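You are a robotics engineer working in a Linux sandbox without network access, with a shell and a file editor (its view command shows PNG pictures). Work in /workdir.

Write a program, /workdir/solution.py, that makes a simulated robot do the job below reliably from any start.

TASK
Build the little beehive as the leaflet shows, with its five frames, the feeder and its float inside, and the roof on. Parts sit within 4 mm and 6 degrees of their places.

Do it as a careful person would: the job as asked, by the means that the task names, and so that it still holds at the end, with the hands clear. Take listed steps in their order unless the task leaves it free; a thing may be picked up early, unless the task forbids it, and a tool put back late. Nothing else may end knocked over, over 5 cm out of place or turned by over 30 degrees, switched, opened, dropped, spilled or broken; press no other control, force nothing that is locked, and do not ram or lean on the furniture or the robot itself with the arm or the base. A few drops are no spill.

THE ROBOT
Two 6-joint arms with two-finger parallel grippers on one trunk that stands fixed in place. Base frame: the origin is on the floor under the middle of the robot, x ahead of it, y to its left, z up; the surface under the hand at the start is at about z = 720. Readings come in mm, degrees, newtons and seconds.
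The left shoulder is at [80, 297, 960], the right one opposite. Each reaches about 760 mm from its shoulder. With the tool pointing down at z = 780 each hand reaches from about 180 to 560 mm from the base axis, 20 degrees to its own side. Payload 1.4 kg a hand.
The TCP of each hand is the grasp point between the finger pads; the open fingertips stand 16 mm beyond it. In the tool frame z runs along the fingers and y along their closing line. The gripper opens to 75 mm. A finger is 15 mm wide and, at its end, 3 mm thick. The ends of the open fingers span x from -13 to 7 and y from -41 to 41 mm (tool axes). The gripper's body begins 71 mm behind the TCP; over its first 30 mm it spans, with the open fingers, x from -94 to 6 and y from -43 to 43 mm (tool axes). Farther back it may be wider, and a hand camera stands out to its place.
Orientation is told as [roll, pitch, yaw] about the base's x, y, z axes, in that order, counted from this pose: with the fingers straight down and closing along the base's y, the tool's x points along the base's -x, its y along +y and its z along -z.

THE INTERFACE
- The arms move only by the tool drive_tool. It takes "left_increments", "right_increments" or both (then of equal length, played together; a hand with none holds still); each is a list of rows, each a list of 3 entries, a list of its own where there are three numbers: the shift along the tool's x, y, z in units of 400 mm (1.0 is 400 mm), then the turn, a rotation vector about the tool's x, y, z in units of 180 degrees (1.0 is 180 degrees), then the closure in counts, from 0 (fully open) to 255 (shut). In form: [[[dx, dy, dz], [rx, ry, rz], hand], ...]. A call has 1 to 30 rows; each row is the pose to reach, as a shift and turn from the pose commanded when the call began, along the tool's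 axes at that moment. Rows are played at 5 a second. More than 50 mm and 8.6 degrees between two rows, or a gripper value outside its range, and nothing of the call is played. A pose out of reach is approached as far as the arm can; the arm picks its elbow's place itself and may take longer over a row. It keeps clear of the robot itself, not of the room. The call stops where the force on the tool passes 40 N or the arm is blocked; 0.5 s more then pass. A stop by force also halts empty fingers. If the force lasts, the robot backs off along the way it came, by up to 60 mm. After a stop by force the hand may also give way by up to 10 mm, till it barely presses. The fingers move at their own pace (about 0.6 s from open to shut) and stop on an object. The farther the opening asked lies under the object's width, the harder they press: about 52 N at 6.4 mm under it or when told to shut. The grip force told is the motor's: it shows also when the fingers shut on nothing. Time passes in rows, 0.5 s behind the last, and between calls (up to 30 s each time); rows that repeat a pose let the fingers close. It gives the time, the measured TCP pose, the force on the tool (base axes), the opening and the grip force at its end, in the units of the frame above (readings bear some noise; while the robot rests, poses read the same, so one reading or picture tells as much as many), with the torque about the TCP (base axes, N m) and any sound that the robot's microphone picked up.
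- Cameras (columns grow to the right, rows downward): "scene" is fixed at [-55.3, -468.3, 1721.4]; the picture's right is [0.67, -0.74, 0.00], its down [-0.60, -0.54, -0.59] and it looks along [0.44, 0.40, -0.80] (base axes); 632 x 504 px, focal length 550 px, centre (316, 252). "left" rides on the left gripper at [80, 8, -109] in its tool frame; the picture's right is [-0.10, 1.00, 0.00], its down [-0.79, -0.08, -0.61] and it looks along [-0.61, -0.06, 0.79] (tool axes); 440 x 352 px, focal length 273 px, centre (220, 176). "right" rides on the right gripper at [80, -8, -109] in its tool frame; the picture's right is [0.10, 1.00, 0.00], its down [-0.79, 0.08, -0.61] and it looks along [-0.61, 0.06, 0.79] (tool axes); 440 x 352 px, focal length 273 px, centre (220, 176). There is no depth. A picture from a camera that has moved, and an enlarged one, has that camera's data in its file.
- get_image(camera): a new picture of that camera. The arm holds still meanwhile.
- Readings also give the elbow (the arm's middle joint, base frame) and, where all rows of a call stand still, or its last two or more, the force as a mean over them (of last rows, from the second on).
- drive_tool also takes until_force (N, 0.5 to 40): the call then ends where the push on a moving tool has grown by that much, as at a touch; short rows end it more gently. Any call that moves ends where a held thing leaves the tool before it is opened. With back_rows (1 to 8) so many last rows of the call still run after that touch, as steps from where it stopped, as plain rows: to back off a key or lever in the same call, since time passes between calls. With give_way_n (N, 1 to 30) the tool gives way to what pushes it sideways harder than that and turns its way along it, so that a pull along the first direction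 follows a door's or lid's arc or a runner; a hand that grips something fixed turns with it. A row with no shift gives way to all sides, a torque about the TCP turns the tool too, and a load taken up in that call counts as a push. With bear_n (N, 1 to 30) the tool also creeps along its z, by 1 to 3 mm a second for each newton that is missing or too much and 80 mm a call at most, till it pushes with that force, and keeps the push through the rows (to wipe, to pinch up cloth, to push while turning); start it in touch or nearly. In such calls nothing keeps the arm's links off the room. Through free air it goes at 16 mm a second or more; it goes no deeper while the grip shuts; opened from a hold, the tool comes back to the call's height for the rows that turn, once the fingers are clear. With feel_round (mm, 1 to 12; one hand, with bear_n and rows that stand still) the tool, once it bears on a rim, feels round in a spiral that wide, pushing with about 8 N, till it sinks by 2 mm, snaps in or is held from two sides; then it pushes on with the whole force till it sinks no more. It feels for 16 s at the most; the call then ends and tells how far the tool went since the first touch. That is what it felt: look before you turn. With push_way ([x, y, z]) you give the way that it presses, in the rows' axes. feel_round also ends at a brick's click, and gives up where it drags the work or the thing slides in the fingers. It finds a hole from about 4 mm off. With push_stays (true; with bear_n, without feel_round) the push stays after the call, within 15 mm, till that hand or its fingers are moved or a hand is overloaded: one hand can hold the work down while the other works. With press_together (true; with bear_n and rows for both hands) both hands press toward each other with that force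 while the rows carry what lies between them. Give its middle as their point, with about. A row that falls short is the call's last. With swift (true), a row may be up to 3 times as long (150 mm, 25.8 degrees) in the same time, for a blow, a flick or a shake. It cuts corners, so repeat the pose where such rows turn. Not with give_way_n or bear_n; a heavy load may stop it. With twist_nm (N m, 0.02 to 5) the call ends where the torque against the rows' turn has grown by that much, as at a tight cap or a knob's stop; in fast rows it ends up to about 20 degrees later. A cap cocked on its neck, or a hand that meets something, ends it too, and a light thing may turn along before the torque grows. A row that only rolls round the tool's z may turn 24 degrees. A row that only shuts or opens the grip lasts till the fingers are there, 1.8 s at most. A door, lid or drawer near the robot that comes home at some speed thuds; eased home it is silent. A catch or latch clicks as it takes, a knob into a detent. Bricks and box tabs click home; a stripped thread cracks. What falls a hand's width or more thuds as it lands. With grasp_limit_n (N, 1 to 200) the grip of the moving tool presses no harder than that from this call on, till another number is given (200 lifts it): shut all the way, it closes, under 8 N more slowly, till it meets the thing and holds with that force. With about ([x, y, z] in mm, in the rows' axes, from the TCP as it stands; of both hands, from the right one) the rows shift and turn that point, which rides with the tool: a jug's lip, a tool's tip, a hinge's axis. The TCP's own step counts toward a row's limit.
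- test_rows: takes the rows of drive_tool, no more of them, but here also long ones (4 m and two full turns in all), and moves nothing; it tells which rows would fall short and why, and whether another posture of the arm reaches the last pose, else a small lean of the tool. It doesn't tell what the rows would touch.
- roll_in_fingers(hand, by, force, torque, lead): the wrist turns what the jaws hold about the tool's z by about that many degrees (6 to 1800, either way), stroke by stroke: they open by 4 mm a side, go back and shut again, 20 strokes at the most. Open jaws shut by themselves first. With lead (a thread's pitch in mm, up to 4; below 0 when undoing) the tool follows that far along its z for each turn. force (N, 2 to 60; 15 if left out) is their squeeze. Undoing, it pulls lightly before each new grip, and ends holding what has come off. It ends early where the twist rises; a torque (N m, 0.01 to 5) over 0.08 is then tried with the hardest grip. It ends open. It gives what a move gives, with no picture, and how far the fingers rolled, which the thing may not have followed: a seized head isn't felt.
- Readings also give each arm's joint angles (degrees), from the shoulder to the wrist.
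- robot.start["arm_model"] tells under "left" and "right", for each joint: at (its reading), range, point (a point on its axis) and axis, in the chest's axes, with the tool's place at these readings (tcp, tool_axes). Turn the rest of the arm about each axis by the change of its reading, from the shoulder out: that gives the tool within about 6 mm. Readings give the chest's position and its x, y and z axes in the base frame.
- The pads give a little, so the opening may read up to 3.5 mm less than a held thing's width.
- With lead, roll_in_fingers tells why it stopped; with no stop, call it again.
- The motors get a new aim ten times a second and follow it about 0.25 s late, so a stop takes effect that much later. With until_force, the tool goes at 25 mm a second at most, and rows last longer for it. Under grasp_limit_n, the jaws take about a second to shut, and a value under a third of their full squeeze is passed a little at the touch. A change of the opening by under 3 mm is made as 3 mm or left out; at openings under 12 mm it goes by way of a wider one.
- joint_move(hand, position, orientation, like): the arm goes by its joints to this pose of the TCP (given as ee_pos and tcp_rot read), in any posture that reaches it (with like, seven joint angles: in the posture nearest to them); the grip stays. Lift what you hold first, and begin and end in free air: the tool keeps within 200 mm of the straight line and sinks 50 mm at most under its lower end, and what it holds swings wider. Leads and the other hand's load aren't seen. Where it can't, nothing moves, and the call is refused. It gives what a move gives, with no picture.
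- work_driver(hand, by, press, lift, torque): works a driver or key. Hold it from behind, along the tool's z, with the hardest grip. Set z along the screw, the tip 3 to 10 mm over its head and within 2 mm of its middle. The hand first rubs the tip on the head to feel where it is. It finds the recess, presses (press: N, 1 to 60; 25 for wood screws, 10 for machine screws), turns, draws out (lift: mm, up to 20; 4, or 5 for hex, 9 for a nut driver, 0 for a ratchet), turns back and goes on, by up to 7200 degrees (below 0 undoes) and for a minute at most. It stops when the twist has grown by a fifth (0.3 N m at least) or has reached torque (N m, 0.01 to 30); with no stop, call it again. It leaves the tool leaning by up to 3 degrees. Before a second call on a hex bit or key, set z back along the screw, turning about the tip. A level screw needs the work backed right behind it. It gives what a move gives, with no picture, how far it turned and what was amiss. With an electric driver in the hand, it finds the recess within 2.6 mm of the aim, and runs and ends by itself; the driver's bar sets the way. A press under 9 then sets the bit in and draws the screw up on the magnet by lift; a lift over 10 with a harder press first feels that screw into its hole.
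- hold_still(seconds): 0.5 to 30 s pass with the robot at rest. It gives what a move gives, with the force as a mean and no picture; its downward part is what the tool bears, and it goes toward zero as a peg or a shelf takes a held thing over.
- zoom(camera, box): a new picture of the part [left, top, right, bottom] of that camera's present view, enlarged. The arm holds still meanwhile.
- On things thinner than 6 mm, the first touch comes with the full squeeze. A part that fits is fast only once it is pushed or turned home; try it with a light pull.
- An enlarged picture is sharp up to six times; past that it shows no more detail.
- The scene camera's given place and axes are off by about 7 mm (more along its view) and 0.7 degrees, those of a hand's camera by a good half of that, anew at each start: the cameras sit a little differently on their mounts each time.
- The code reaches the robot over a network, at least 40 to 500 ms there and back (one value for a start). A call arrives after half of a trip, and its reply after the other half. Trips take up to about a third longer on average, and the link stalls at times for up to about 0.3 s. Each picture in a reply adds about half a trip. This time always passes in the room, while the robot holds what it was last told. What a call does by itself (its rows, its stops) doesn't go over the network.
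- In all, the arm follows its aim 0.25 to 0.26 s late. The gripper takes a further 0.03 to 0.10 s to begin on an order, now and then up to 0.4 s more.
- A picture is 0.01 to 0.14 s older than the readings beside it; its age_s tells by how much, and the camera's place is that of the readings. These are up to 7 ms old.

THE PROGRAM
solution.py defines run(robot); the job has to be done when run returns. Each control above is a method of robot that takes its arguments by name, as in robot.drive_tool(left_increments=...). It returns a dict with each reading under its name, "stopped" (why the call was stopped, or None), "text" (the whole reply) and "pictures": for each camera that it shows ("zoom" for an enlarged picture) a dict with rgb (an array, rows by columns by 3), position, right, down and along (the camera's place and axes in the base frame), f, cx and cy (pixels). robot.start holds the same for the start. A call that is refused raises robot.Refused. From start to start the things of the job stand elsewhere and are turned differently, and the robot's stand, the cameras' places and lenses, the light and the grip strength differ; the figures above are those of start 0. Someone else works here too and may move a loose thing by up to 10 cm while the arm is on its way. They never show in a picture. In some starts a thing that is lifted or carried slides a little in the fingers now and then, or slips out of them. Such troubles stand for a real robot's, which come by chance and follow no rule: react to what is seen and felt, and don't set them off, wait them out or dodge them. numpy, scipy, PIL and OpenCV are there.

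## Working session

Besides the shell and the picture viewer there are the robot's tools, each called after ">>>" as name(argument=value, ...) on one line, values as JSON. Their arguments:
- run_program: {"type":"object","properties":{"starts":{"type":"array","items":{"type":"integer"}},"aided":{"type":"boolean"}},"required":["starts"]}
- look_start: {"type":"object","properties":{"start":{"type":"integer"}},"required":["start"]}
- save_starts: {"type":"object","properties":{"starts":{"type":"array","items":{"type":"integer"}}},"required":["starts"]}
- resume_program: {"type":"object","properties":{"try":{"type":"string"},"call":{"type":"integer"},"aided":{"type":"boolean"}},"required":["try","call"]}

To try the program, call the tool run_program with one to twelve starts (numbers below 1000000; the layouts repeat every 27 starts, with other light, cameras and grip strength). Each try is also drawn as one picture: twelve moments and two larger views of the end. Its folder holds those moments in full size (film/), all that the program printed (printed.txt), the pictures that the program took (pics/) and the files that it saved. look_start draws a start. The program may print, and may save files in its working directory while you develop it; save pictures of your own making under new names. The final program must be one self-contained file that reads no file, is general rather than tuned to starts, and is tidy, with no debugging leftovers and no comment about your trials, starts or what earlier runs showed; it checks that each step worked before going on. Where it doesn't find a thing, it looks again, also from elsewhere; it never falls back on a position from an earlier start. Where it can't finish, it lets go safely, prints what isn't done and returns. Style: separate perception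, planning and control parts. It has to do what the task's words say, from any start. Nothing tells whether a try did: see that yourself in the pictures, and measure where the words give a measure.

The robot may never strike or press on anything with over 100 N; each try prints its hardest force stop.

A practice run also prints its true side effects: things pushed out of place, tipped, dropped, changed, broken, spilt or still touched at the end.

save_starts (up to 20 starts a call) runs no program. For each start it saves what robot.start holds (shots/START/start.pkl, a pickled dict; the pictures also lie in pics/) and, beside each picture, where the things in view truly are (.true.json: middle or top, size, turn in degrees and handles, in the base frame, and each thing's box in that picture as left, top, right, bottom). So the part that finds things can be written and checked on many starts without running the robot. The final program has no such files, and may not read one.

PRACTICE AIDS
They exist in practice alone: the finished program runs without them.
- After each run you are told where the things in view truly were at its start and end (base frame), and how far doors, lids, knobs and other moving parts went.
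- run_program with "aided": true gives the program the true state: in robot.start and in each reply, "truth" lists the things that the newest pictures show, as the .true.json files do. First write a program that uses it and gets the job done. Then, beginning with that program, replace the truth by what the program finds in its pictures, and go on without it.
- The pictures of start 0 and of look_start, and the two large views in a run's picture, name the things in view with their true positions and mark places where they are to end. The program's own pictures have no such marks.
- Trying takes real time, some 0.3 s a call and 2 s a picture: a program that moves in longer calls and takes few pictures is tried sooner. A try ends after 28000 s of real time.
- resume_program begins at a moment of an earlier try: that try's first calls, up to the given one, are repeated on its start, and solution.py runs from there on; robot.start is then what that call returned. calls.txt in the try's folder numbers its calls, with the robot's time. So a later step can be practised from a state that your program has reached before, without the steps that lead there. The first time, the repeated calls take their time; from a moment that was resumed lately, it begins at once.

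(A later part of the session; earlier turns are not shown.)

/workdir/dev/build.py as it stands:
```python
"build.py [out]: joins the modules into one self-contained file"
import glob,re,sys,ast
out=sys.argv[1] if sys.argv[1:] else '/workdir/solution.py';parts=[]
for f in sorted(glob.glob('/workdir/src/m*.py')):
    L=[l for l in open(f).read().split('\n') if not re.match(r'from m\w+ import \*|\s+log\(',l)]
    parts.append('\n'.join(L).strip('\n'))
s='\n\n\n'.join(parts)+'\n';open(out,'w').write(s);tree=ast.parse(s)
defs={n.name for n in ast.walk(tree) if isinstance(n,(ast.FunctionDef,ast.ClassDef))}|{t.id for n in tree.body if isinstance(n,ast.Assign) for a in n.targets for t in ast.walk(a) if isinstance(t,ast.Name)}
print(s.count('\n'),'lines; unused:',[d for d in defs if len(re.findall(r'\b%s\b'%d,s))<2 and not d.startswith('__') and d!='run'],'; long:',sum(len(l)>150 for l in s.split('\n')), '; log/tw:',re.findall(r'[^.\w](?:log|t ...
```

```bash
cd /workdir && cat dev/pk.py; awk '$2>1050 && $2<1260' runs/073_start1067/calls.txt | awk '{printf "%s:%s:%s ", $1,$2,substr($4,1,5)}'; echo; ls runs/073_start1067/pics/*.png | xargs -n1 basename | sort -n | tail -75 | tr '\n' ' '; ls dev | tr '\n' ' '; cat dev/far.py
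```

```text
"pk.py RUN.START cols width n n n ...: contact sheet of a try's own pictures"
import cv2,glob,numpy as np,sys
a=sys.argv[1].split('.');D=glob.glob('/workdir/runs/%03d_start%s'%(int(a[0]),a[1]))[0]+'/pics/';c,w=int(sys.argv[2]),int(sys.argv[3]);t=[]
for n in sys.argv[4:]:
    for p in glob.glob(D+'%03d_*.png'%int(n)):
        im=cv2.resize(cv2.imread(p),(w,int(w*.8)),interpolation=cv2.INTER_AREA);cv2.putText(im,p.split('/')[-1][:-4],(3,14),0,.5,(255,255,255),2);cv2.putText(im,p.split('/')[-1][:-4],(3,14),0,.5,(0,0,200),1);t.append(im)
while len(t)%c: t.append(t[0]*0)
cv2.imwrite('/workdir/v/a.png',np.vstack([np.hstack(t[k:k+c]) for k in range(0,len(t),c)]))
629:1050.4:zoom 630:1051.0:zoom 631:1052.7:zoom 632:1053.2:get_i 633:1053.7:zoom 634:1055.0:zoom 635:1055.5:zoom 636:1056.2:zoom 637:1059.3:drive 638:1064.3:drive 639:1064.7:get_i 640:1066.2:drive 641:1068.0:drive 642:1068.4:get_i 643:1070.3:drive 644:1073.0:drive 645:1074.2:drive 646:1074.6:get_i 647:1075.2:zoom 648:1075.7:zoom 649:1082.1:zoom 650:1082.6:zoom 651:1083.1:zoom 652:1084.3:zoom 653:1084.8:zoom 654:1085.3:zoom 655:1096.6:drive 656:1098.5:drive 657:1101.8:drive 658:1102.2:get_i 659:1103.5:drive 660:1105.4:drive 661:1105.7:get_i 662:1107.7:drive 663:1108.0:get_i 664:1110.0:drive 665:1110.5:get_i 666:1112.5:drive 667:1113.8:drive 668:1114.8:drive 669:1116.0:drive 670:1117.6:drive 671:1118.9:drive 672:1119.9:drive 673:1121.1:drive 674:1122.5:drive 675:1124.2:drive 676:1125.8:drive 677:1126.2:get_i 678:1126.8:zoom 679:1127.4:zoom 680:1127.9:zoom 681:1129.2:zoom 682:1129.7:zoom 683:1130.2:zoom 684:1137.4:drive 685:1137.8:get_i 686:1139.1:drive 687:1141.0:drive 688:1141.3:get_i 689:1143.3:drive 690:1144.5:drive 691:1145.6:drive 692:1146.7:drive 693:1148.0:drive 694:1149.1:drive 695:1150.2:drive 696:1151.3:drive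 697:1152.8:drive 698:1154.3:drive 699:1155.6:drive 700:1157.3:drive 701:1158.9:drive 702:1159.3:get_i 703:1160.0:zoom 704:1160.5:zoom 705:1161.1:zoom 706:1162.8:zoom 707:1163.3:zoom 708:1163.9:zoom 709:1172.4:drive 710:1173.7:drive 711:1180.8:drive 712:1182.0:drive 713:1182.4:get_i 714:1183.9:drive 715:1185.8:drive 716:1186.2:get_i 717:1188.2:drive 718:1188.5:get_i 719:1190.5:drive 720:1190.9:get_i 721:1196.6:drive 722:1197.0:zoom 723:1197.5:zoom 724:1212.1:drive 725:1213.4:drive 726:1220.4:drive 727:1221.4:drive 728:1221.8:get_i 729:1223.3:drive 730:1225.2:drive 731:1225.6:get_i 732:1227.5:drive 733:1229.2:drive 734:1230.3:drive 735:1231.8:drive 736:1233.2:drive 737:1234.7:drive 738:1236.2:drive 739:1237.7:drive 740:1238.7:drive 741:1240.4:drive 742:1242.0:drive 743:1242.4:get_i 744:1243.2:zoom 745:1243.7:zoom 746:1244.3:zoom 747:1246.0:zoom 748:1246.6:zoom 749:1247.1:zoom 750:1255.3:drive 751:1255.7:get_i 752:1257.3:drive 753:1259.2:drive 754:1259.5:get_i 
698_right.png 699_zoom.png 700_zoom.png 701_zoom.png 703_zoom.png 704_zoom.png 705_zoom.png 706_zoom.png 707_zoom.png 711_left.png 714_left.png 716_left.png 718_left.png 730_left.png 731_zoom.png 732_zoom.png 733_zoom.png 734_zoom.png 735_zoom.png 736_zoom.png 738_left.png 742_left.png 756_left.png 757_zoom.png 758_zoom.png 759_zoom.png 760_zoom.png 761_zoom.png 762_zoom.png 767_right.png 770_right.png 772_right.png 774_right.png 776_zoom.png 777_zoom.png 783_left.png 786_left.png 798_left.png 799_zoom.png 800_zoom.png 801_zoom.png 802_zoom.png 803_zoom.png 804_zoom.png 806_left.png 809_left.png 833_left.png 834_zoom.png 835_zoom.png 836_zoom.png 837_zoom.png 838_zoom.png 839_zoom.png 841_left.png 844_left.png 860_left.png 861_zoom.png 862_zoom.png 863_zoom.png 864_zoom.png 865_zoom.png 866_zoom.png 869_left.png 872_left.png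 907_left.png 910_left.png 913_left.png 916_left.png 932_left.png 933_zoom.png 934_zoom.png 935_zoom.png 936_zoom.png 937_zoom.png 938_zoom.png P.json __pycache__ audit.py ba.py build.py chk.py chk2.py chk3.py cmd.py colstat.py cst.py dbg.py drop.py endm.py est.py fake.py far.py fin.py fine.py fing.py fs.py fs2.py fs3.py gauge.py geo.py k2.py k3.py kfit.py kin0.py lab.py lids.py meas.py ov.py par.sh pgeo.py pk.py plat.py probe.py probe2.py probe3.py probe4.py raw.py rec.py replay.py resc.py resurvey.py room.py scan.py sheet.py shove.py show.py sol_main.py sub.py sum.py t1.py t10.py t11.py t12.py t13.py t14.py t15.py t16.py t17.py t18.py t19.py t2.py t20.py t21.py t22.py t23.py t24.py t25.py t26.py t27.py t28.py t29.py t3.py t30.py t31.py t32.py t33.py t34.py t35.py t36.py t37.py t38.py t39.py t4.py t40.py t41.py t42.py t43.py t44.py t45.py t46.py t47.py t48.py t5.py t50.py t51.py t52.py t53.py t54.py t55.py t56.py t57.py t58.py t59.py t6.py t60.py t61.py t62.py t63.py t64.py t65.py t66.py t67.py t7.py t8.py t9.py tl.py top.py topple.py track.py "pulls the crown board nearer, with the hand lying low"
from lab import *
def trial(robot):
    B=Builder(Logged(robot));ROBOT[0]=B.eyes.robot;B.scout.survey();s=STEP['crown board'];t=B.things[s.name];g=BEHIND_BATTEN
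    least=54 if start_no()>26 else 45
    tips=g.open@[0,0,16,1]
    keep=np.nonzero((np.abs(g.open[:,2,2])<np.cos(least*DEG))&(np.abs(tips[:,1])>40))[0];g.held,g.open,g.costs=g.held[keep],g.open[keep],g.costs[keep]
    for _ in range(1):
        try: a=t.pose;ok=B.pull_nearer(t);print('pulled',ok,a[:2,3].round(),'to',t.pose[:2,3].round(),round(yaw_of(inv(a)@t.pose)))
        except Trouble as e: print('trouble',e,t.pose[:2,3].round());B.recover()
    B.leave();B.eyes.look('scene')
```

```bash
cd /workdir && python3 dev/pk.py 73.1067 3 440 767 770 772 774 776 777
```

```text
(no output)
```

View /workdir/v/a.png

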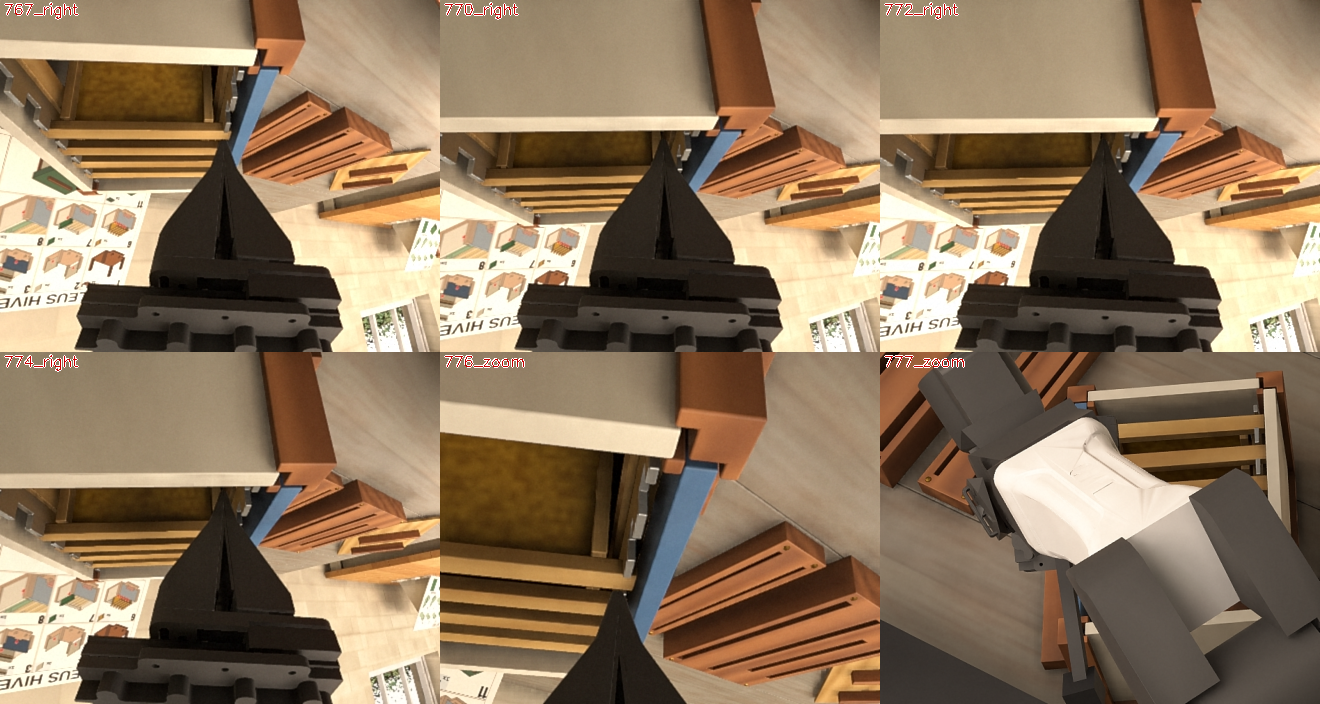

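```bash
cd /workdir && ls runs/073_start1067/pics/*.png | xargs -n1 basename | sort -n | tail -125 | head -58 | tr '\n' ' '; echo; awk '$1>590 && $1<640' runs/073_start1067/calls.txt | awk '{printf "%s:%s:%s ", $1,$2,substr($4,1,5)}'; python3 dev/pk.py 73.1067 4 330 $(ls runs/073_start1067/pics/*.png | xargs -n1 basename | sort -n | tail -112 | head -28 | cut -d_ -f1 | sed 's/^0*//')
```

```text
617_right.png 618_zoom.png 620_right.png 621_zoom.png 624_right.png 625_zoom.png 627_right.png 628_zoom.png 629_zoom.png 630_zoom.png 631_right.png 632_zoom.png 633_zoom.png 634_zoom.png 635_zoom.png 639_right.png 642_right.png 645_right.png 648_right.png 649_zoom.png 650_zoom.png 652_right.png 653_zoom.png 655_right.png 656_zoom.png 659_right.png 660_zoom.png 662_right.png 663_zoom.png 665_right.png 666_zoom.png 668_right.png 669_zoom.png 671_right.png 672_zoom.png 674_right.png 675_zoom.png 677_right.png 678_zoom.png 680_right.png 681_zoom.png 682_zoom.png 683_zoom.png 684_right.png 685_zoom.png 686_zoom.png 687_zoom.png 688_zoom.png 691_right.png 694_right.png 698_right.png 699_zoom.png 700_zoom.png 701_zoom.png 703_zoom.png 704_zoom.png 705_zoom.png 706_zoom.png 
591:999.9:get_i 592:1001.8:drive 593:1004.5:drive 594:1004.8:get_i 595:1010.9:drive 596:1012.2:drive 597:1012.5:get_i 598:1013.1:zoom 599:1013.6:zoom 600:1016.6:drive 601:1017.0:get_i 602:1017.5:zoom 603:1019.8:drive 604:1020.2:get_i 605:1020.7:zoom 606:1024.8:drive 607:1025.3:get_i 608:1025.8:zoom 609:1028.2:drive 610:1028.6:get_i 611:1029.2:zoom 612:1031.6:drive 613:1032.0:get_i 614:1032.6:zoom 615:1035.1:drive 616:1035.5:get_i 617:1036.0:zoom 618:1038.5:drive 619:1038.9:get_i 620:1039.5:zoom 621:1041.9:drive 622:1042.3:get_i 623:1042.8:zoom 624:1044.9:drive 625:1045.3:get_i 626:1045.8:zoom 627:1049.6:drive 628:1049.9:get_i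 629:1050.4:zoom 630:1051.0:zoom 631:1052.7:zoom 632:1053.2:get_i 633:1053.7:zoom 634:1055.0:zoom 635:1055.5:zoom 636:1056.2:zoom 637:1059.3:drive 638:1064.3:drive 639:1064.7:get_i 
```

View /workdir/v/a.png

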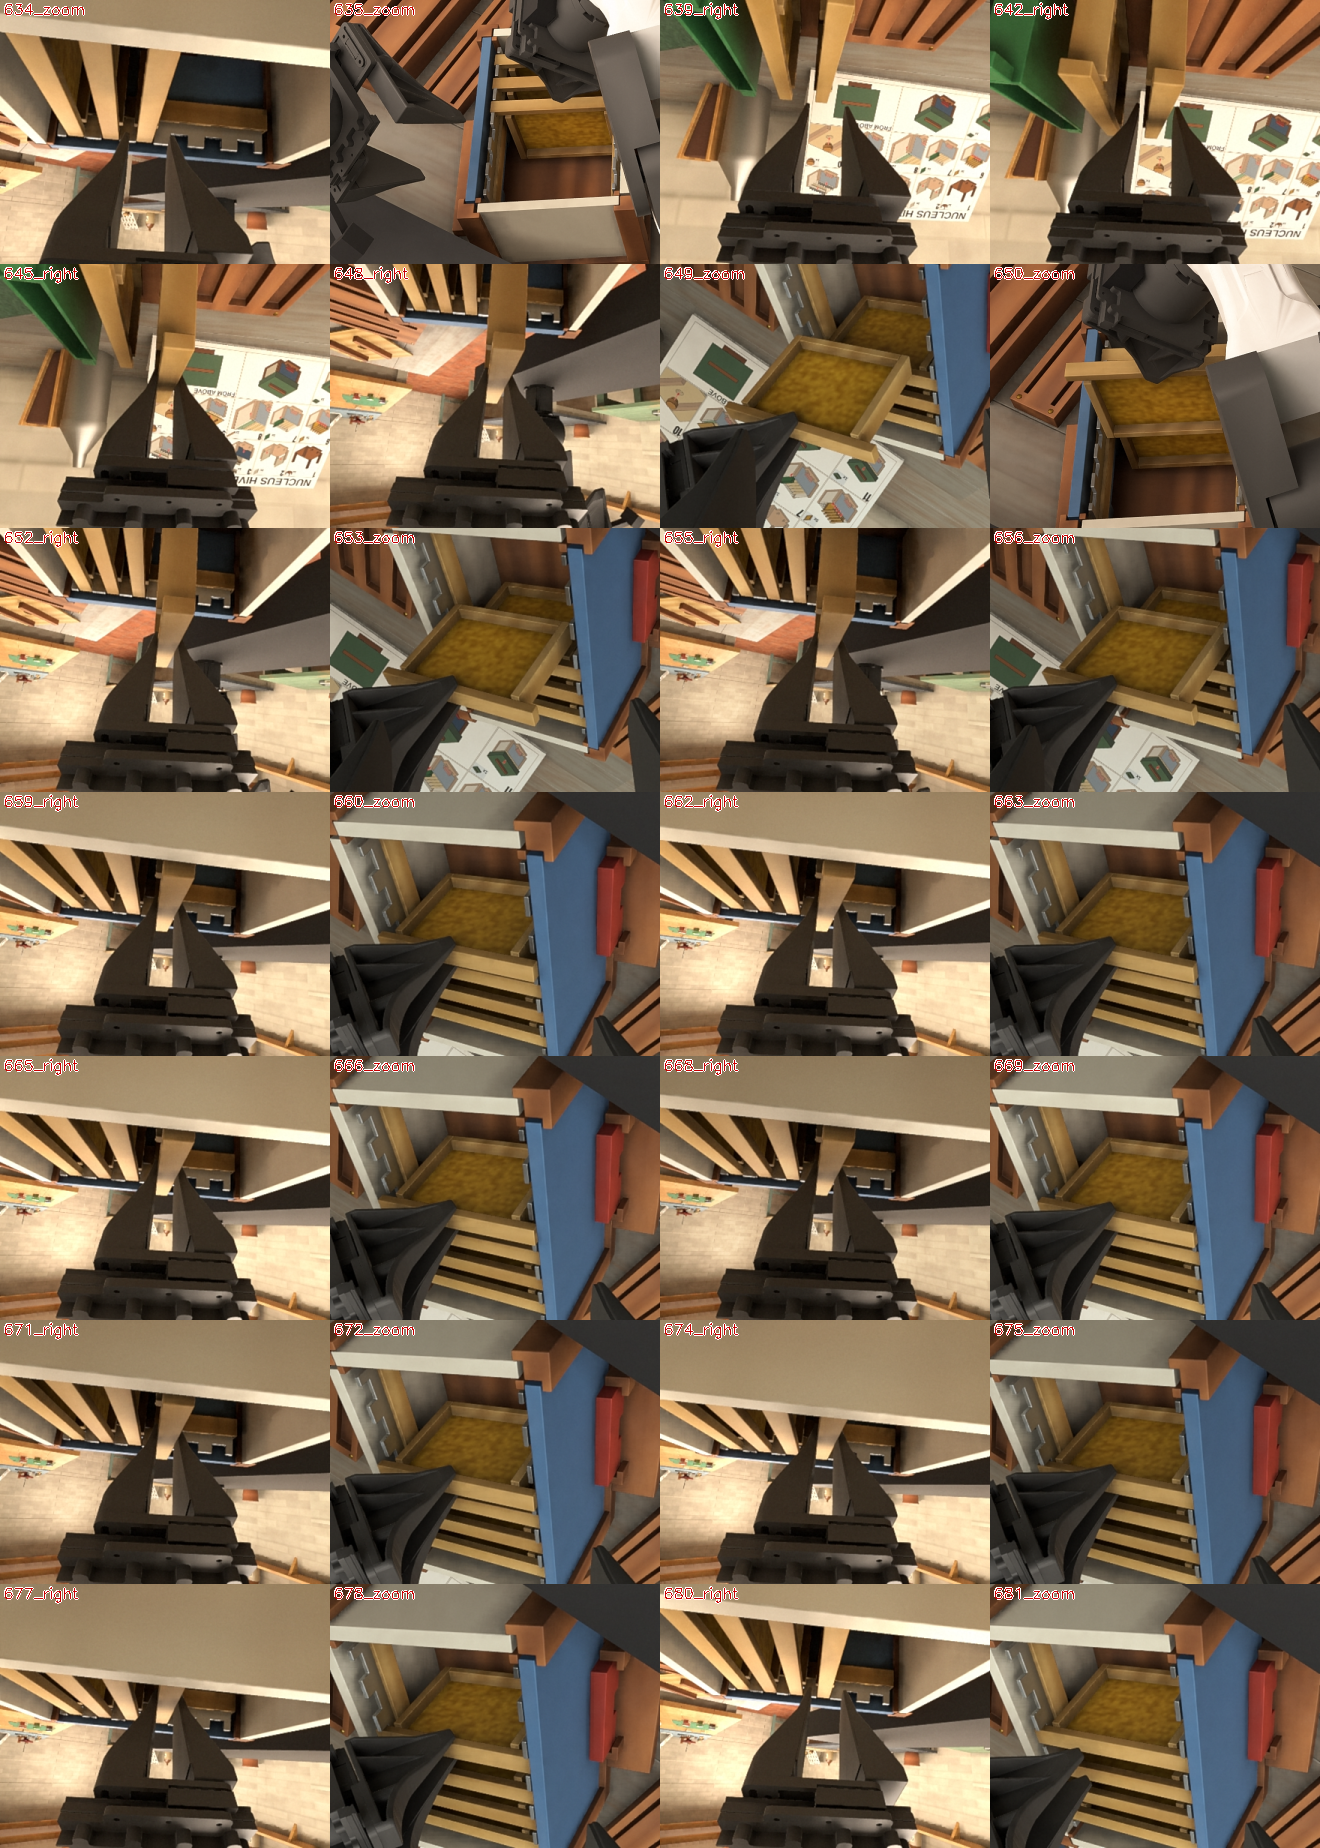

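```bash
cd /workdir && cat dev/lab.py dev/resc.py dev/replay.py dev/fake.py dev/build.py| cut -c1-220 | head -190
```

```text
"harness for experiments: logs calls, saves overlays, checkpoints, records belief operations for offline replay"
from dbg import *
import builtins,time,os,traceback,io
def log(*a):
    with open('log.txt' if LIVE[0] else '/dev/stdout','a') as o: print(ROBOT[0].n,*[' '.join('%.1f'%v for v in x) if isinstance(x,np.ndarray) else x for x in a],file=o)
builtins.log=log;builtins.tw=tw
from mc_build import *
import mc_build,mb_handle,sys
sys.modules['mb_build']=mc_build
mc_build.print=mb_handle.print=lambda *a:(log('PRINT',*a),LIVE[0] and builtins.print(ROBOT[0].n,*a))
READS=('head pan','joints allow','_mean force','stops so far','joints al','_ee_pos','_tcp_rot','_force:','_ft_torque','_grip_width','_joint','_elbow','time:','chest','truth')
class Logged:
    def __init__(s,robot): s.r=robot;s.n=0;s.start=robot.start;s.Refused=robot.Refused;s.truth=[];s.pics=0
    def __getattr__(s,k):
        f=getattr(s.r,k)
        def g(**a):
            s.n+=1;s.last=r=f(**a)
            if k=='drive_tool':
                s.truth=[];side='left' if 'left_increments' in a else 'right';extra=[l for l in r['text'].split('\n') if not any(w in l[:26] for w in READS) and l!=r['stopped']]
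                with open('looks.txt','a') as o: print(s.n,'drive',side,len(a[side+'_increments']),r[side+'_ee_pos'],r[side+'_force'],r[side+'_grip_width'],r['stopped'] or '',extra,file=o)
                if r['stopped'] or extra: log('!!',(r['stopped'] or '')[:110],extra)
            else: s.truth+=r.get('truth') or []
            return r
        return g
ROBOT=[None];DEPTH=[0];LIVE=[True]
class Names(pickle.Pickler):
    def persistent_id(s,o):
        if isinstance(o,Node): return ('node',o.name)
        if isinstance(o,ArmModel): return ('arm',o.name)
        if isinstance(o,Shape): return ('shape',next(k for k in SHAPES if SHAPES[k] is o))
        if isinstance(o,Picture): return ('pic',o.camera.name,cv2.imencode('.png',np.ascontiguousarray(o.rgb),[cv2.IMWRITE_PNG_COMPRESSION,1])[1].tobytes(),o.focal,tuple(o.centre),tuple(o.table_colour))
TRUE={'floor':'hive floor','end wall':'hive end wall','back wall':'hive back wall','front wall':'hive front wall','runner':'notched runner','frame':'comb frame','feeder':'syrup feeder','float':'feeder float','cork':'feed
def true_error(belief,thing,truth):
    "estimated minus true place of the thing's middle in the hive, in the thing's axes"
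    F=[u for u in truth if u['name']=='hive floor'];c=[np.array(u['centre']) for u in truth if u['name']==TRUE.get(KIND[thing.name],thing.name)]
    if not F or not c: return None
    fl=belief.things['floor'];T=on_table(*F[0]['centre'][:2],F[0]['yaw'])@shift(0,19.1,0);L=inv(fl.pose)@thing.pose
    e=min((moved(L,thing.shape.middle)-moved(inv(T),p) for p in c),key=np.linalg.norm)
    return e@L[:3,:3] if np.linalg.norm(e)<25 else None
LASTF=[]
def true_place(B,s,truth):
    "true offset of a part from its place, in the hive's axes"
    F=[u for u in truth if u['name']=='hive floor'];c=[u for u in truth if u['name']==TRUE.get(KIND[s.name],s.name)]
    F=F or LASTF;LASTF[:]=F[:1]
    if not F or not c: return None
    T=on_table(*F[0]['centre'][:2],F[0]['yaw'])@shift(0,19.1,0);m=moved(s.place,(0,0,14) if s.name=='crown board' else SHAPES[KIND[s.name]].middle)
    u=min(c,key=lambda u:np.linalg.norm(moved(inv(T),u['centre'])-m))
    return np.r_[moved(inv(T),u['centre'])-m,(u['yaw']-F[0]['yaw']+45)%90-45,u['tilt']]
def pictures_seen(eyes,sight):
    n=ROBOT[0].n;os.makedirs('ov',exist_ok=True)
    f=sight
    for k,P in enumerate(f.pictures):
        m=n-len(f.pictures)+1+k
        cv2.imwrite(f'ov/{m:04d}.jpg',overlay(f,P,1.5 if P.size[0]<500 else 1.0444)[...,::-1],[cv2.IMWRITE_JPEG_QUALITY,90])
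        with open('looks.txt','a') as o: print(m,P.camera.name,round(P.focal),' '.join(f'{t.name}:{q/c:.2f}/{c:.0f}' for t,q,c in zip(f.things,f.found[k],f.count[k]) if c>5),file=o)
def recorded(cls,name):
    f=getattr(cls,name)
    def g(self,*a,**k):
        top=LIVE[0] and ROBOT[0] and not DEPTH[0]
        if top:
            with open('ops.bin','ab') as o: Names(o).dump((ROBOT[0].n,cls.__name__,name,a,k,ROBOT[0].truth if name in('explain','choose') else None))
        DEPTH[0]+=1
        try: r=f(self,*a,**k)
        finally: DEPTH[0]-=1
        if top and name=='explain' and OVERLAYS[0]: pictures_seen(self,r)
        if top and name=='choose' and OVERLAYS[0]: s=self.belief.snapshot();pictures_seen(self,Fit(self.belief,a[0]));self.belief.restore(s)
        return r
    setattr(cls,name,g)
OVERLAYS=[True]
for n in 'put lose loosen loosen_alike attach observe arm_moved reframe'.split(): recorded(Belief,n)
for n in 'explain find loosen settle_front choose measure_platform'.split(): recorded(Eyes,n)
def blame(b,sp,tool,full=False):
    pts=sp.points(tool);name=lambda f:next((t.name for t in b.things.values() if t.shape is f[0] and np.allclose(t.pose,f[1])),{id(POSTS):'posts',id(BACKDROP):'backdrop',id(TABLE_TOP[0]):'table'}.get(id(f[0]),'arm'))
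    r,f=min(((clearance(pts,[f],30),f) for f in sp.fixed+sp.other_arm),key=lambda x:x[0]);k=f[0].distance(moved(inv(f[1]),pts)).argmin()
    return name(f)+('/hand' if k<len(sp.bare_hand) else '/load' if k<len(sp.hand) else '/link')+(' %.1f at %s'%(r,moved(inv(tool),pts[k]).round()) if full else '')
def start_no(): return int(os.getcwd().split('start')[-1].split('_')[0])
def wire(B,r):
    for o in (B.eyes,*B.hands.values()): o.robot=r
def save(B,name):
    r=ROBOT[0];wire(B,None);pickle.dump((r.n,B),open(f'cp{r.n}.pkl','wb'));wire(B,r);log('==',name,'t=%.0f'%(time.time()-T0[0]))
def folder(run):
    "run: 23 or '23.4' (run.start)"
    a=str(run).split('.');return sorted(glob.glob('/workdir/runs/%03d_start%s'%(int(a[0]),a[1] if a[1:] else '*')))[0]
def checkpoint(run,call):
    n,B=pickle.load(open(folder(run)+'/cp%d.pkl'%call,'rb'))
    for t in B.belief.things.values():
        t.fallen=getattr(t,'fallen',False);same=[s for n,s in SHAPES.items() if t.name in SMALL and n.startswith(t.name) and np.allclose(s.bounds,t.shape.bounds,atol=.7) and np.allclose(s.points.mean(0),t.shape.points.me
        t.shape=PLATFORM if t.name=='platform' else same[0] if same else SHAPES[KIND.get(t.name,t.name)]
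    for t in B.belief.nodes: t.fallen=getattr(t,'fallen',False)
    for h in B.hands.values(): h.force=np.zeros(3)
    return B
def load(robot,path):
    B=checkpoint(*path);r=ROBOT[0]=Logged(robot);r.n=path[1];wire(B,r);T0[0]=time.time()
    return B
T0=[time.time()]
def begin(robot,resume=None):
    if resume: return load(robot,resume)
    B=Builder(Logged(robot));ROBOT[0]=B.eyes.robot;save(B,'start');B.scout.survey()
    L=true_layout(start_no())
    log('survey',' '.join('%s %.0f/%.0f;'%(n,gap(L[n],B.belief.things[n].pose)[0],(yaw_of(inv(L[n])@B.belief.things[n].pose)+(90 if n!='floor' else 180))%(180 if n!='floor' else 360)-(90 if n!='floor' else 180)) for n in
    return B
def main(robot,resume=None,until=None,first=None):
    B=begin(robot,resume)
    if first: first(B)
    for k,s in enumerate(ORDER):
        again=s in ORDER[:k]
        if resume and s.name in B.placed and not again: continue
        if not again: save(B,s.name)
        if s.name==until: break
        try: B.do(s)
        except Exception as e:
            log(traceback.format_exc());print(ROBOT[0].n,'FAILED',s.name,repr(e));save(B,'failed')
            for c in ('scene','left','right'): B.eyes.explain([B.eyes.take(c)])
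            return
        if not again: log('TRUE',s.name,true_place(B,s,ROBOT[0].truth))
    B.leave()
    print('done')
    return B
"resc.py keys: rescue of the recorded falls on the kinematic robot"
from fake import *
from fs import scene
LIVE[0]=False
def one(key,verbose):
    name,held,V,true,truth=scene(key)
    if not V: return
    B=V[-1][0];b=B.belief;thing=B.things[name];r=ROBOT[0]=Fake(pickle.load(open('/workdir/shots/0/start.pkl','rb')));r.B=B;r.plan_w=0;r.step=name;wire(B,r)
    for k in SIDES: r.cmd[k]=B.hands[k].command=b.arms[k].reading;r.open[k]=b.arms[k].opening;B.hands[k].force=np.zeros(3)
    b.put(thing,None,pickle.load(open(f'/workdir/v/fs_{key}.pkl','rb')),spread(1,1));out=[];t0=time.time();B.failed=[]
    tilt=np.arccos(thing.pose[2,2])/DEG;m=thing.middle
    def lg(*a):
        if verbose: log(*a)
        if a[0].startswith('NOTE') or a[0]=='PRINT': out.append('['+' '.join(str(x.round().astype(int)) if isinstance(x,np.ndarray) else str(x) for x in a).replace('NOTE ','')+']')
    builtins.log=lg;mc_build.print=mb_handle.print=lambda *a:lg('PRINT',*a);ok='ok'
    try: B.rescue(thing)
    except Trouble as e: ok='FAIL '+repr(e)
    print(key,name,m.round(),'tilt %.0f'%tilt,ok,'%.0fs'%(time.time()-t0),r.n,*out,r.hits or '',flush=True)
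    return B
KEYS=sorted(f[-9:-4] for f in glob.glob('/workdir/v/fs_*.pkl'))
if __name__=='__main__':
    for key in eval(sys.argv[1]): one(key,'v' in sys.argv)
"replays a run's belief operations with the present code: replay.py RUN [first call] [last call] [ov]"
from lab import *
def replay(run,first=0,last=10**9,each=None):
    d=folder(run);LIVE[0]=False
    cps=sorted(int(f.split('cp')[-1][:-4]) for f in glob.glob(d+'/cp*.pkl'));c0=max([c for c in cps if c<=first] or cps[:1]);B=checkpoint(run,c0)
    nodes={n.name:n for n in B.belief.nodes}
    class U(pickle.Unpickler):
        def persistent_load(s,p):
            if p[0]=='pic': return (lambda:Picture(nodes[p[1]],cv2.imdecode(np.frombuffer(p[2],np.uint8),1),p[3],p[4],np.array(p[5],np.float32)))
            return SHAPES[p[1]] if p[0]=='shape' else nodes[p[1]] if p[0]=='node' else B.belief.arms[p[1]]
    real=lambda x:[real(y) for y in x] if isinstance(x,list) else x() if callable(x) and x.__name__=='<lambda>' else x
    o=open(d+'/ops.bin','rb');ROBOT[0]=type('R',(),{})
    while True:
        try: n,cls,name,a,k,truth=U(o).load()
        except EOFError: return B
        if n<=c0 and c0: continue
        if n>last: return B
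        if name=='measure_platform': continue
        if name=='reverse': name,a='reframe',(a[0],a[0].shape,turn('z',180))
        if name in('observe','seat') and gap(a[0].pose,a[1].pose@a[2])[1]>90:
            F=np.eye(len(B.belief.cov));F[a[0].index,a[0].index]=adjoint(turn('z',180));B.belief.cov=F@B.belief.cov@F.T;a[0].local=a[0].local@turn('z',180)
        ROBOT[0].n=n;r=getattr(B.belief if cls=='Belief' else B.eyes,name)(*real(list(a)),**k)
        if name=='explain' and each: each(B,n,r,truth)
if __name__=='__main__':
    errs=[];ov='ov' in sys.argv;quiet='q' in sys.argv;os.chdir('/tmp')
    def each(B,n,sight,truth):
        if ov: pictures_seen(B.eyes,sight)
        for t in B.belief.known():
            if isinstance(t.parent,ArmModel) and len(sight.pictures)>1:
                e=true_error(B.belief,t,truth)
                if e is not None: errs.append(e)
                if not quiet: log(t.name,t.parent.name,e,'%.2f/%d'%sight.seen([t]),'hive %.2f/%d'%sight.seen(B.belief.family(B.floor)))
    replay(sys.argv[1],*[int(x) for x in sys.argv[2:] if x.isdigit()],each=each)
    if errs: e=np.abs(errs);print(len(e),'rms',np.sqrt((e**2).mean(0)),'max',e.max(0))
"fake.py 'seeds': whole job on a kinematic robot with perfect sight; seeds <14 are real layouts, others mixed at random"
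from lab import *
import m5_search,m9_hand
LAY={0:(475,370,(484,187,179),(434,-365,111),(557,755,158),(309,352,83),(348,-11,87),(317,80)),
1:(525,220,(493,47,-81),(501,-523,0),(494,624,47),(337,242,118),(354,-188,128),(379,-272)),
2:(475,370,(422,183,97),(467,-373,83),(513,765,152),(291,600,76),(291,-266,68),(279,21)),
3:(425,320,(405,141,170),(469,-437,159),(574,742,25),(230,274,112),(276,-260,18),(224,-64)),
4:(425,320,(440,144,-95),(507,-397,149),(474,719,162),(240,375,27),(282,-68,34),(243,-163)),
5:(375,170,(312,15,-86),(446,-585,10),(442,559,63),(193,360,149),(247,-288,90),(489,-77)),
7:(475,170,(466,-29,178),(459,-542,93),(500,566,128),(296,374,107),(285,4,83),(375,-320)),
8:(375,220,(419,46,-100),(261,-518,100),(373,632,35),(186,230,114),(215,-296,151),(189,-32)),
10:(525,220,(539,45,-83),(533,-466,173),(456,598,8),(321,324,87),(335,-220,65),(343,103)),
11:(475,270,(470,98,-95),(393,-457,67),(458,654,38),(276,157,50),(378,-124,101),(311,-133)),
12:(425,320,(377,170,-18),(428,-424,152),(415,719,64),(255,539,88),(319,-147,-1),(294,-18)),
13:(375,320,(372,140,-88),(400,-424,116),(331,718,96),(205,145,99),(262,-97,132),(232,-186))}
MORE={18:(475,320,(398,175,0),(505,-421,60),(502,695,168),(550,560,4),(301,-84,58),(330,-20))}
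```

```bash
cd /workdir && python3 dev/pk.py 73.1067 3 440 691 694 698 699 700 701
```

```text
(no output)
```

View /workdir/v/a.png

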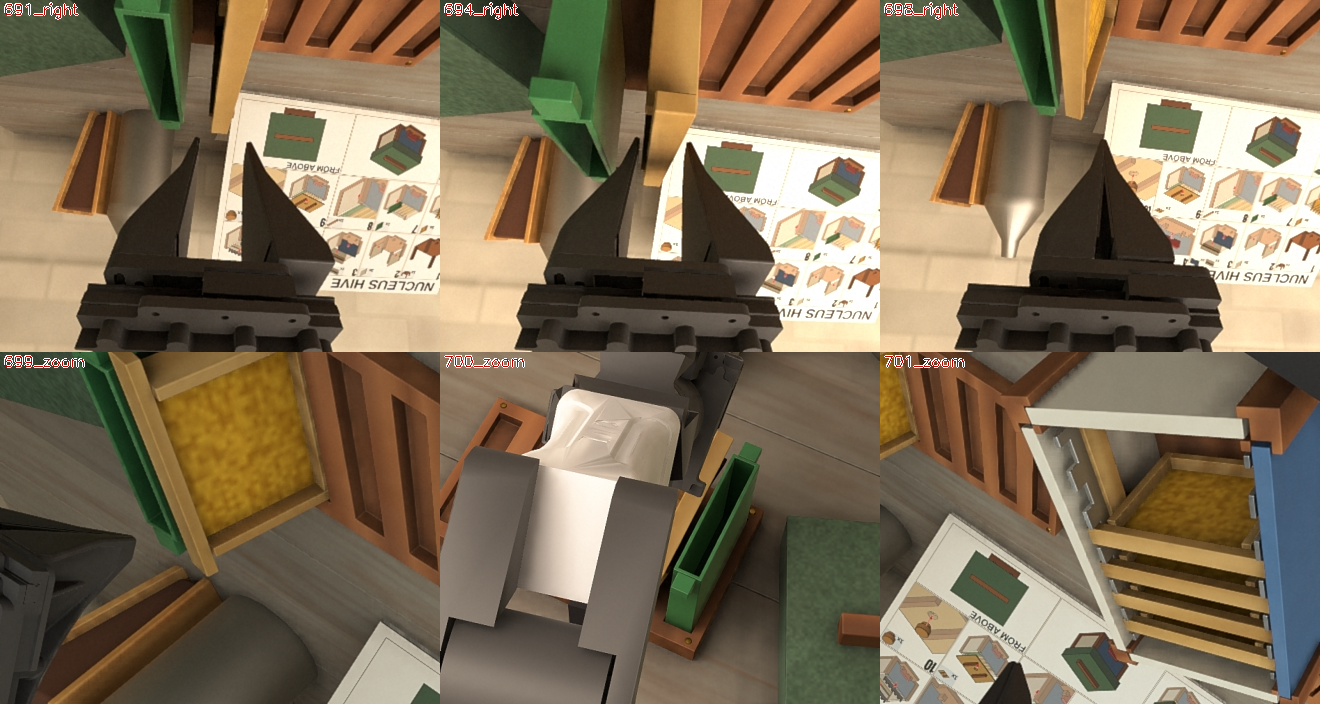

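```bash
cd /workdir && sed -n 18,120p dev/fake.py | cut -c1-260; cat dev/build.py | cut -c1-200; cat dev/t64.py | cut -c1-250
```

```text
    if seed==1018: LAY[18]=MORE[18];r=lay_out(b,18);del LAY[18];return r
    rng=np.random.default_rng(seed);K=list(LAY)
    X,Y=LAY[seed][:2] if seed in LAY else (rng.choice([375,375,425,475,525]),rng.choice([170,220,270,320,370]))
    put=lambda n,*p:b.put(b.things[n],None,on_table(*p),spread(.1,.1))
    put('runner rack',X,Y);put('wall rack',X,Y+83.1);put('frame rack',X+30,Y-342.3)
    for j,n in enumerate(LOOSE):
        for _ in range(999):
            if seed in LAY: put(n,*LAY[seed][2+j]);break
            L=LAY[rng.choice(K)];p=L[2+j];b.things[n].lost=True;O=bystanders(b,None);s=(6,6) if n=='floor' else (10,40)
            put(n,p[0]-L[0]+X+rng.normal()*s[0],p[1]-L[1]+Y+rng.normal()*s[1],p[2]+rng.normal()*3+180*rng.integers(2) if n=='floor' else rng.uniform(0,180))
            P=moved(b.things[n].pose,SKIN[b.things[n].shape])[:,:2]
            if min(ground_distance(P,o).min() for o in O)>(3 if n=='floor' else 20) and b.things[n].middle[0]>max(182,X-206) and P[:,0].min()>X-245 and (n=='floor' or min(np.linalg.norm(b.things[n].middle[:2]-SHOULDER[k][:2]) for k in SIDES)<685): break
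    return X,Y
class FakeFit:
    pictures=[None]
    def denies(s,t): return False
    def shows(s,t): return True
    def seen(s,t): return .9,99
class Fake:
    class Refused(Exception): pass
    def __init__(s,start): s.start=start;s.n=0;s.cmd={k:tool_reading(start,k) for k in SIDES};s.open={k:75. for k in SIDES};s.truth=[];s.hits={}
    def drive_tool(s,**a):
        s.n+=1;side='left' if 'left_increments' in a else 'right';rows=a[side+'_increments'];c0=last=s.cmd[side];b=s.B.belief;arm=b.arms[side];h=s.B.hands[side];old=arm.reading
        assert 1<=len(rows)<=30
        for r in rows:
            T=c0@step(np.r_[np.array(r[0])*400,np.array(r[1])*np.pi]);d,an=gap(last,T);assert d<50 and an<8.6,(d,an);last=T
            if d>1:
                arm.reading=T;arm.refresh();sp=h.space();sl=slack(joint_angles(side,T))
                if sl<-.5: s.hit('limit',sl)
                if clearance(moved(T,sp.bare_hand),TRUNK,5)<0: s.hit('body',clearance(moved(T,sp.bare_hand),TRUNK,5))
                if clearance(sp.points(arm.pose),sp.other_arm,50)<47: s.hit('ARM',clearance(sp.points(arm.pose),sp.other_arm,50)-47)
                if h.load is not None and h.load.corners[:,2].min()<TABLE+3 and room_to_ends(b,h.load.corners)<5: s.hit('END',room_to_ends(b,h.load.corners))
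                if not(h.closure==255 and h.load is None):
                    v=sp.room(arm.pose,1) if h.load is None else min(clearance(sp.points(arm.pose),sp.fixed[1:],1)+(0 if d>15 else 30),clearance(sp.points(arm.pose),sp.other_arm,1))
                    if v<-2.5: s.hit(blame(b,sp,arm.pose),v)
        s.cmd[side]=arm.reading=last;arm.refresh();want=75*(1-rows[-1][2]/255)
        if h.load is not None and want<1: want=s.open[side]
        elif want<1:
            K=b.known();w=s.open[side]/2;sh=[(t.shape,t.pose) for t in K];P=[[moved(arm.pose,(x,g*w,z)) for x in(-5,0,5) for z in(2,8,12,15)] for g in(-1,1)]
            want=max(0,2*w-sum(min(cast(sh,p,-g*arm.pose[None,:3,1])[0][0] for p in Q) for g,Q in zip((-1,1),P))-.8)
            if want>2 and s.plan_w: want=s.plan_w-.8
        arm.reading=old;arm.refresh();s.open[side]=want
        R=(last@inv(DOWN))[:3,:3];rpy=np.array([np.arctan2(R[2,1],R[2,2]),-np.arcsin(R[2,0]),np.arctan2(R[1,0],R[0,0])])/DEG
        return {side+'_ee_pos':last[:3,3],side+'_tcp_rot':rpy,side+'_grip_width':want,side+'_force':[0,0,0],'stopped':None,'text':''}
    def hit(s,k,v):
        if k=='backdrop/load' and s.step in('roof','crown board') and v>-25: return
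        if s.step.startswith('runner') and 'wall/hand' in k and v>-3.6: return
        key=(k,s.step,*[f.name for f in traceback.extract_stack() if 'src' in f.filename][-5:-2]);s.hits[key]=min(s.hits.get(key,0),round(float(v)))
def choose(s,p,t,g,least=0): s.belief.put(t,*g[0]);return True,True
Eyes.take=lambda *a,**k:None;Eyes.explain=lambda *a,**k:FakeFit();Eyes.choose=choose
_grasp=Handler.grasp
def grasp(s,hand,thing,tool,grips): hand.robot.plan_w=grips.width;_grasp(s,hand,thing,tool,grips);hand.robot.plan_w=0
Handler.grasp=grasp
def setup(seed):
    LIVE[0]=False;st=list(LAY)[seed%len(LAY)] if seed not in LAY else seed
    r=ROBOT[0]=Fake(pickle.load(open(f'/workdir/shots/{st}/start.pkl','rb')));B=r.B=Builder(r);r.plan_w=0;r.step=''
    fs=sorted(glob.glob('/workdir/runs/02[34]_start%d/cp*.pkl'%st),key=lambda f:int(f.split('cp')[-1][:-4]));old=pickle.load(open(fs[1],'rb'))[1].belief
    for k in SIDES:
        a=B.belief.arms[k];a.errors=old.arms[k].errors;a.base.local=old.arms[k].base.local;r.cmd[k]=a.reading=B.hands[k].command=a.command_for(PARKED[k]);a.refresh()
    return B,r,lay_out(B.belief,seed)
def job(seed,verbose=False):
    B,r,XY=setup(seed);out=[];t0=time.time();b=B.belief
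    def lg(*a):
        if verbose and a[0] not in('reach','align','pushed','down','in hand','placed'): log(*a)
        if a[0] in('PRINT','aside') or a[0]=='site' and a[1]>1: out.append('%s[%s]'%(r.step[:7],' '.join(str(x.round().astype(int)) if isinstance(x,np.ndarray) else str(x) for x in a[a[0]=='PRINT':] if x is not None and not isinstance(x,list))))
    builtins.log=lg;mc_build.print=mb_handle.print=lambda *a:lg('PRINT',*a);ok='ok'
    for s in STEPS:
        r.step=s.name
        try: B.do(s)
        except Trouble as e: wire(B,None);pickle.dump(B,open(f'/tmp/fail{seed}.pkl','wb'));ok='FAIL %s %s'%(s.name,np.r_[b.things[s.name].pose[:2,3],yaw_of(b.things[s.name].pose)].round());break
    out=[o for k,o in enumerate(out) if o not in out[:k]]
    print(seed,ok,'%d,%d'%XY,'%.0fs'%(time.time()-t0),r.n,*(out if ok!='ok' or verbose or r.hits or 'all' in sys.argv else [o for o in out if 'site' not in o and 'aside ' not in o]),r.hits or '',flush=True)
    return B
if __name__=='__main__':
    for seed in eval(sys.argv[1]): job(seed,'v' in sys.argv)
"build.py [out]: joins the modules into one self-contained file"
import glob,re,sys,ast
out=sys.argv[1] if sys.argv[1:] else '/workdir/solution.py';parts=[]
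for f in sorted(glob.glob('/workdir/src/m*.py')):
    L=[l for l in open(f).read().split('\n') if not re.match(r'from m\w+ import \*|\s+log\(',l)]
    parts.append('\n'.join(L).strip('\n'))
s='\n\n\n'.join(parts)+'\n';open(out,'w').write(s);tree=ast.parse(s)
defs={n.name for n in ast.walk(tree) if isinstance(n,(ast.FunctionDef,ast.ClassDef))}|{t.id for n in tree.body if isinstance(n,ast.Assign) for a in n.targets for t in ast.walk(a) if isinstance(t,ast.N
print(s.count('\n'),'lines; unused:',[d for d in defs if len(re.findall(r'\b%s\b'%d,s))<2 and not d.startswith('__') and d!='run'],'; long:',sum(len(l)>150 for l in s.split('\n')), '; log/tw:',re.find
from t63 import *
def run_case(c,verbose=False):
    B,_=real(c[0]);b=B.belief;r=ROBOT[0];L=None
    # things that the truth lists leave out get places from a like layout
    X,Y=b.things['runner rack'].pose[:2,3]
    for j,n in enumerate(LOOSE):
        if b.things[n].lost:
            for K in sorted(LAY.values(),key=lambda K:abs(K[0]-X)+abs(K[1]-Y)):
                p=K[2+j];O=bystanders(b,None);T=on_table(p[0]-K[0]+X,p[1]-K[1]+Y,(*p,0)[2]);P=moved(T,SKIN[b.things[n].shape])[:,:2]
                if min(ground_distance(P,o).min() for o in O)>15: b.put(b.things[n],None,T,spread(.1,.1));break
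    out=[];t0=time.time()
    def lg(*a):
        if a[0] in('PRINT','aside') or a[0]=='site' and a[1]>1: out.append('%s[%s]'%(r.step[:7],' '.join(str(x.round().astype(int)) if isinstance(x,np.ndarray) else str(x) for x in a[a[0]=='PRINT':] if x is not None and not isinstance(x,list))))
    builtins.log=lg;mc_build.print=mb_handle.print=lambda *a:lg('PRINT',*a);ok='ok'
    for s in STEPS:
        r.step=s.name
        if s.name=='crown board': b.things[s.name].local=on_table(*c[1:]);out.clear()
        try: B.do(s)
        except Trouble as e: ok='FAIL '+s.name;break
    print(c,ok,'%.0fs'%(time.time()-t0),*out,r.hits or '',flush=True)
if __name__=='__main__':
    for k in eval(sys.argv[1]): run_case(BAD[k])
```

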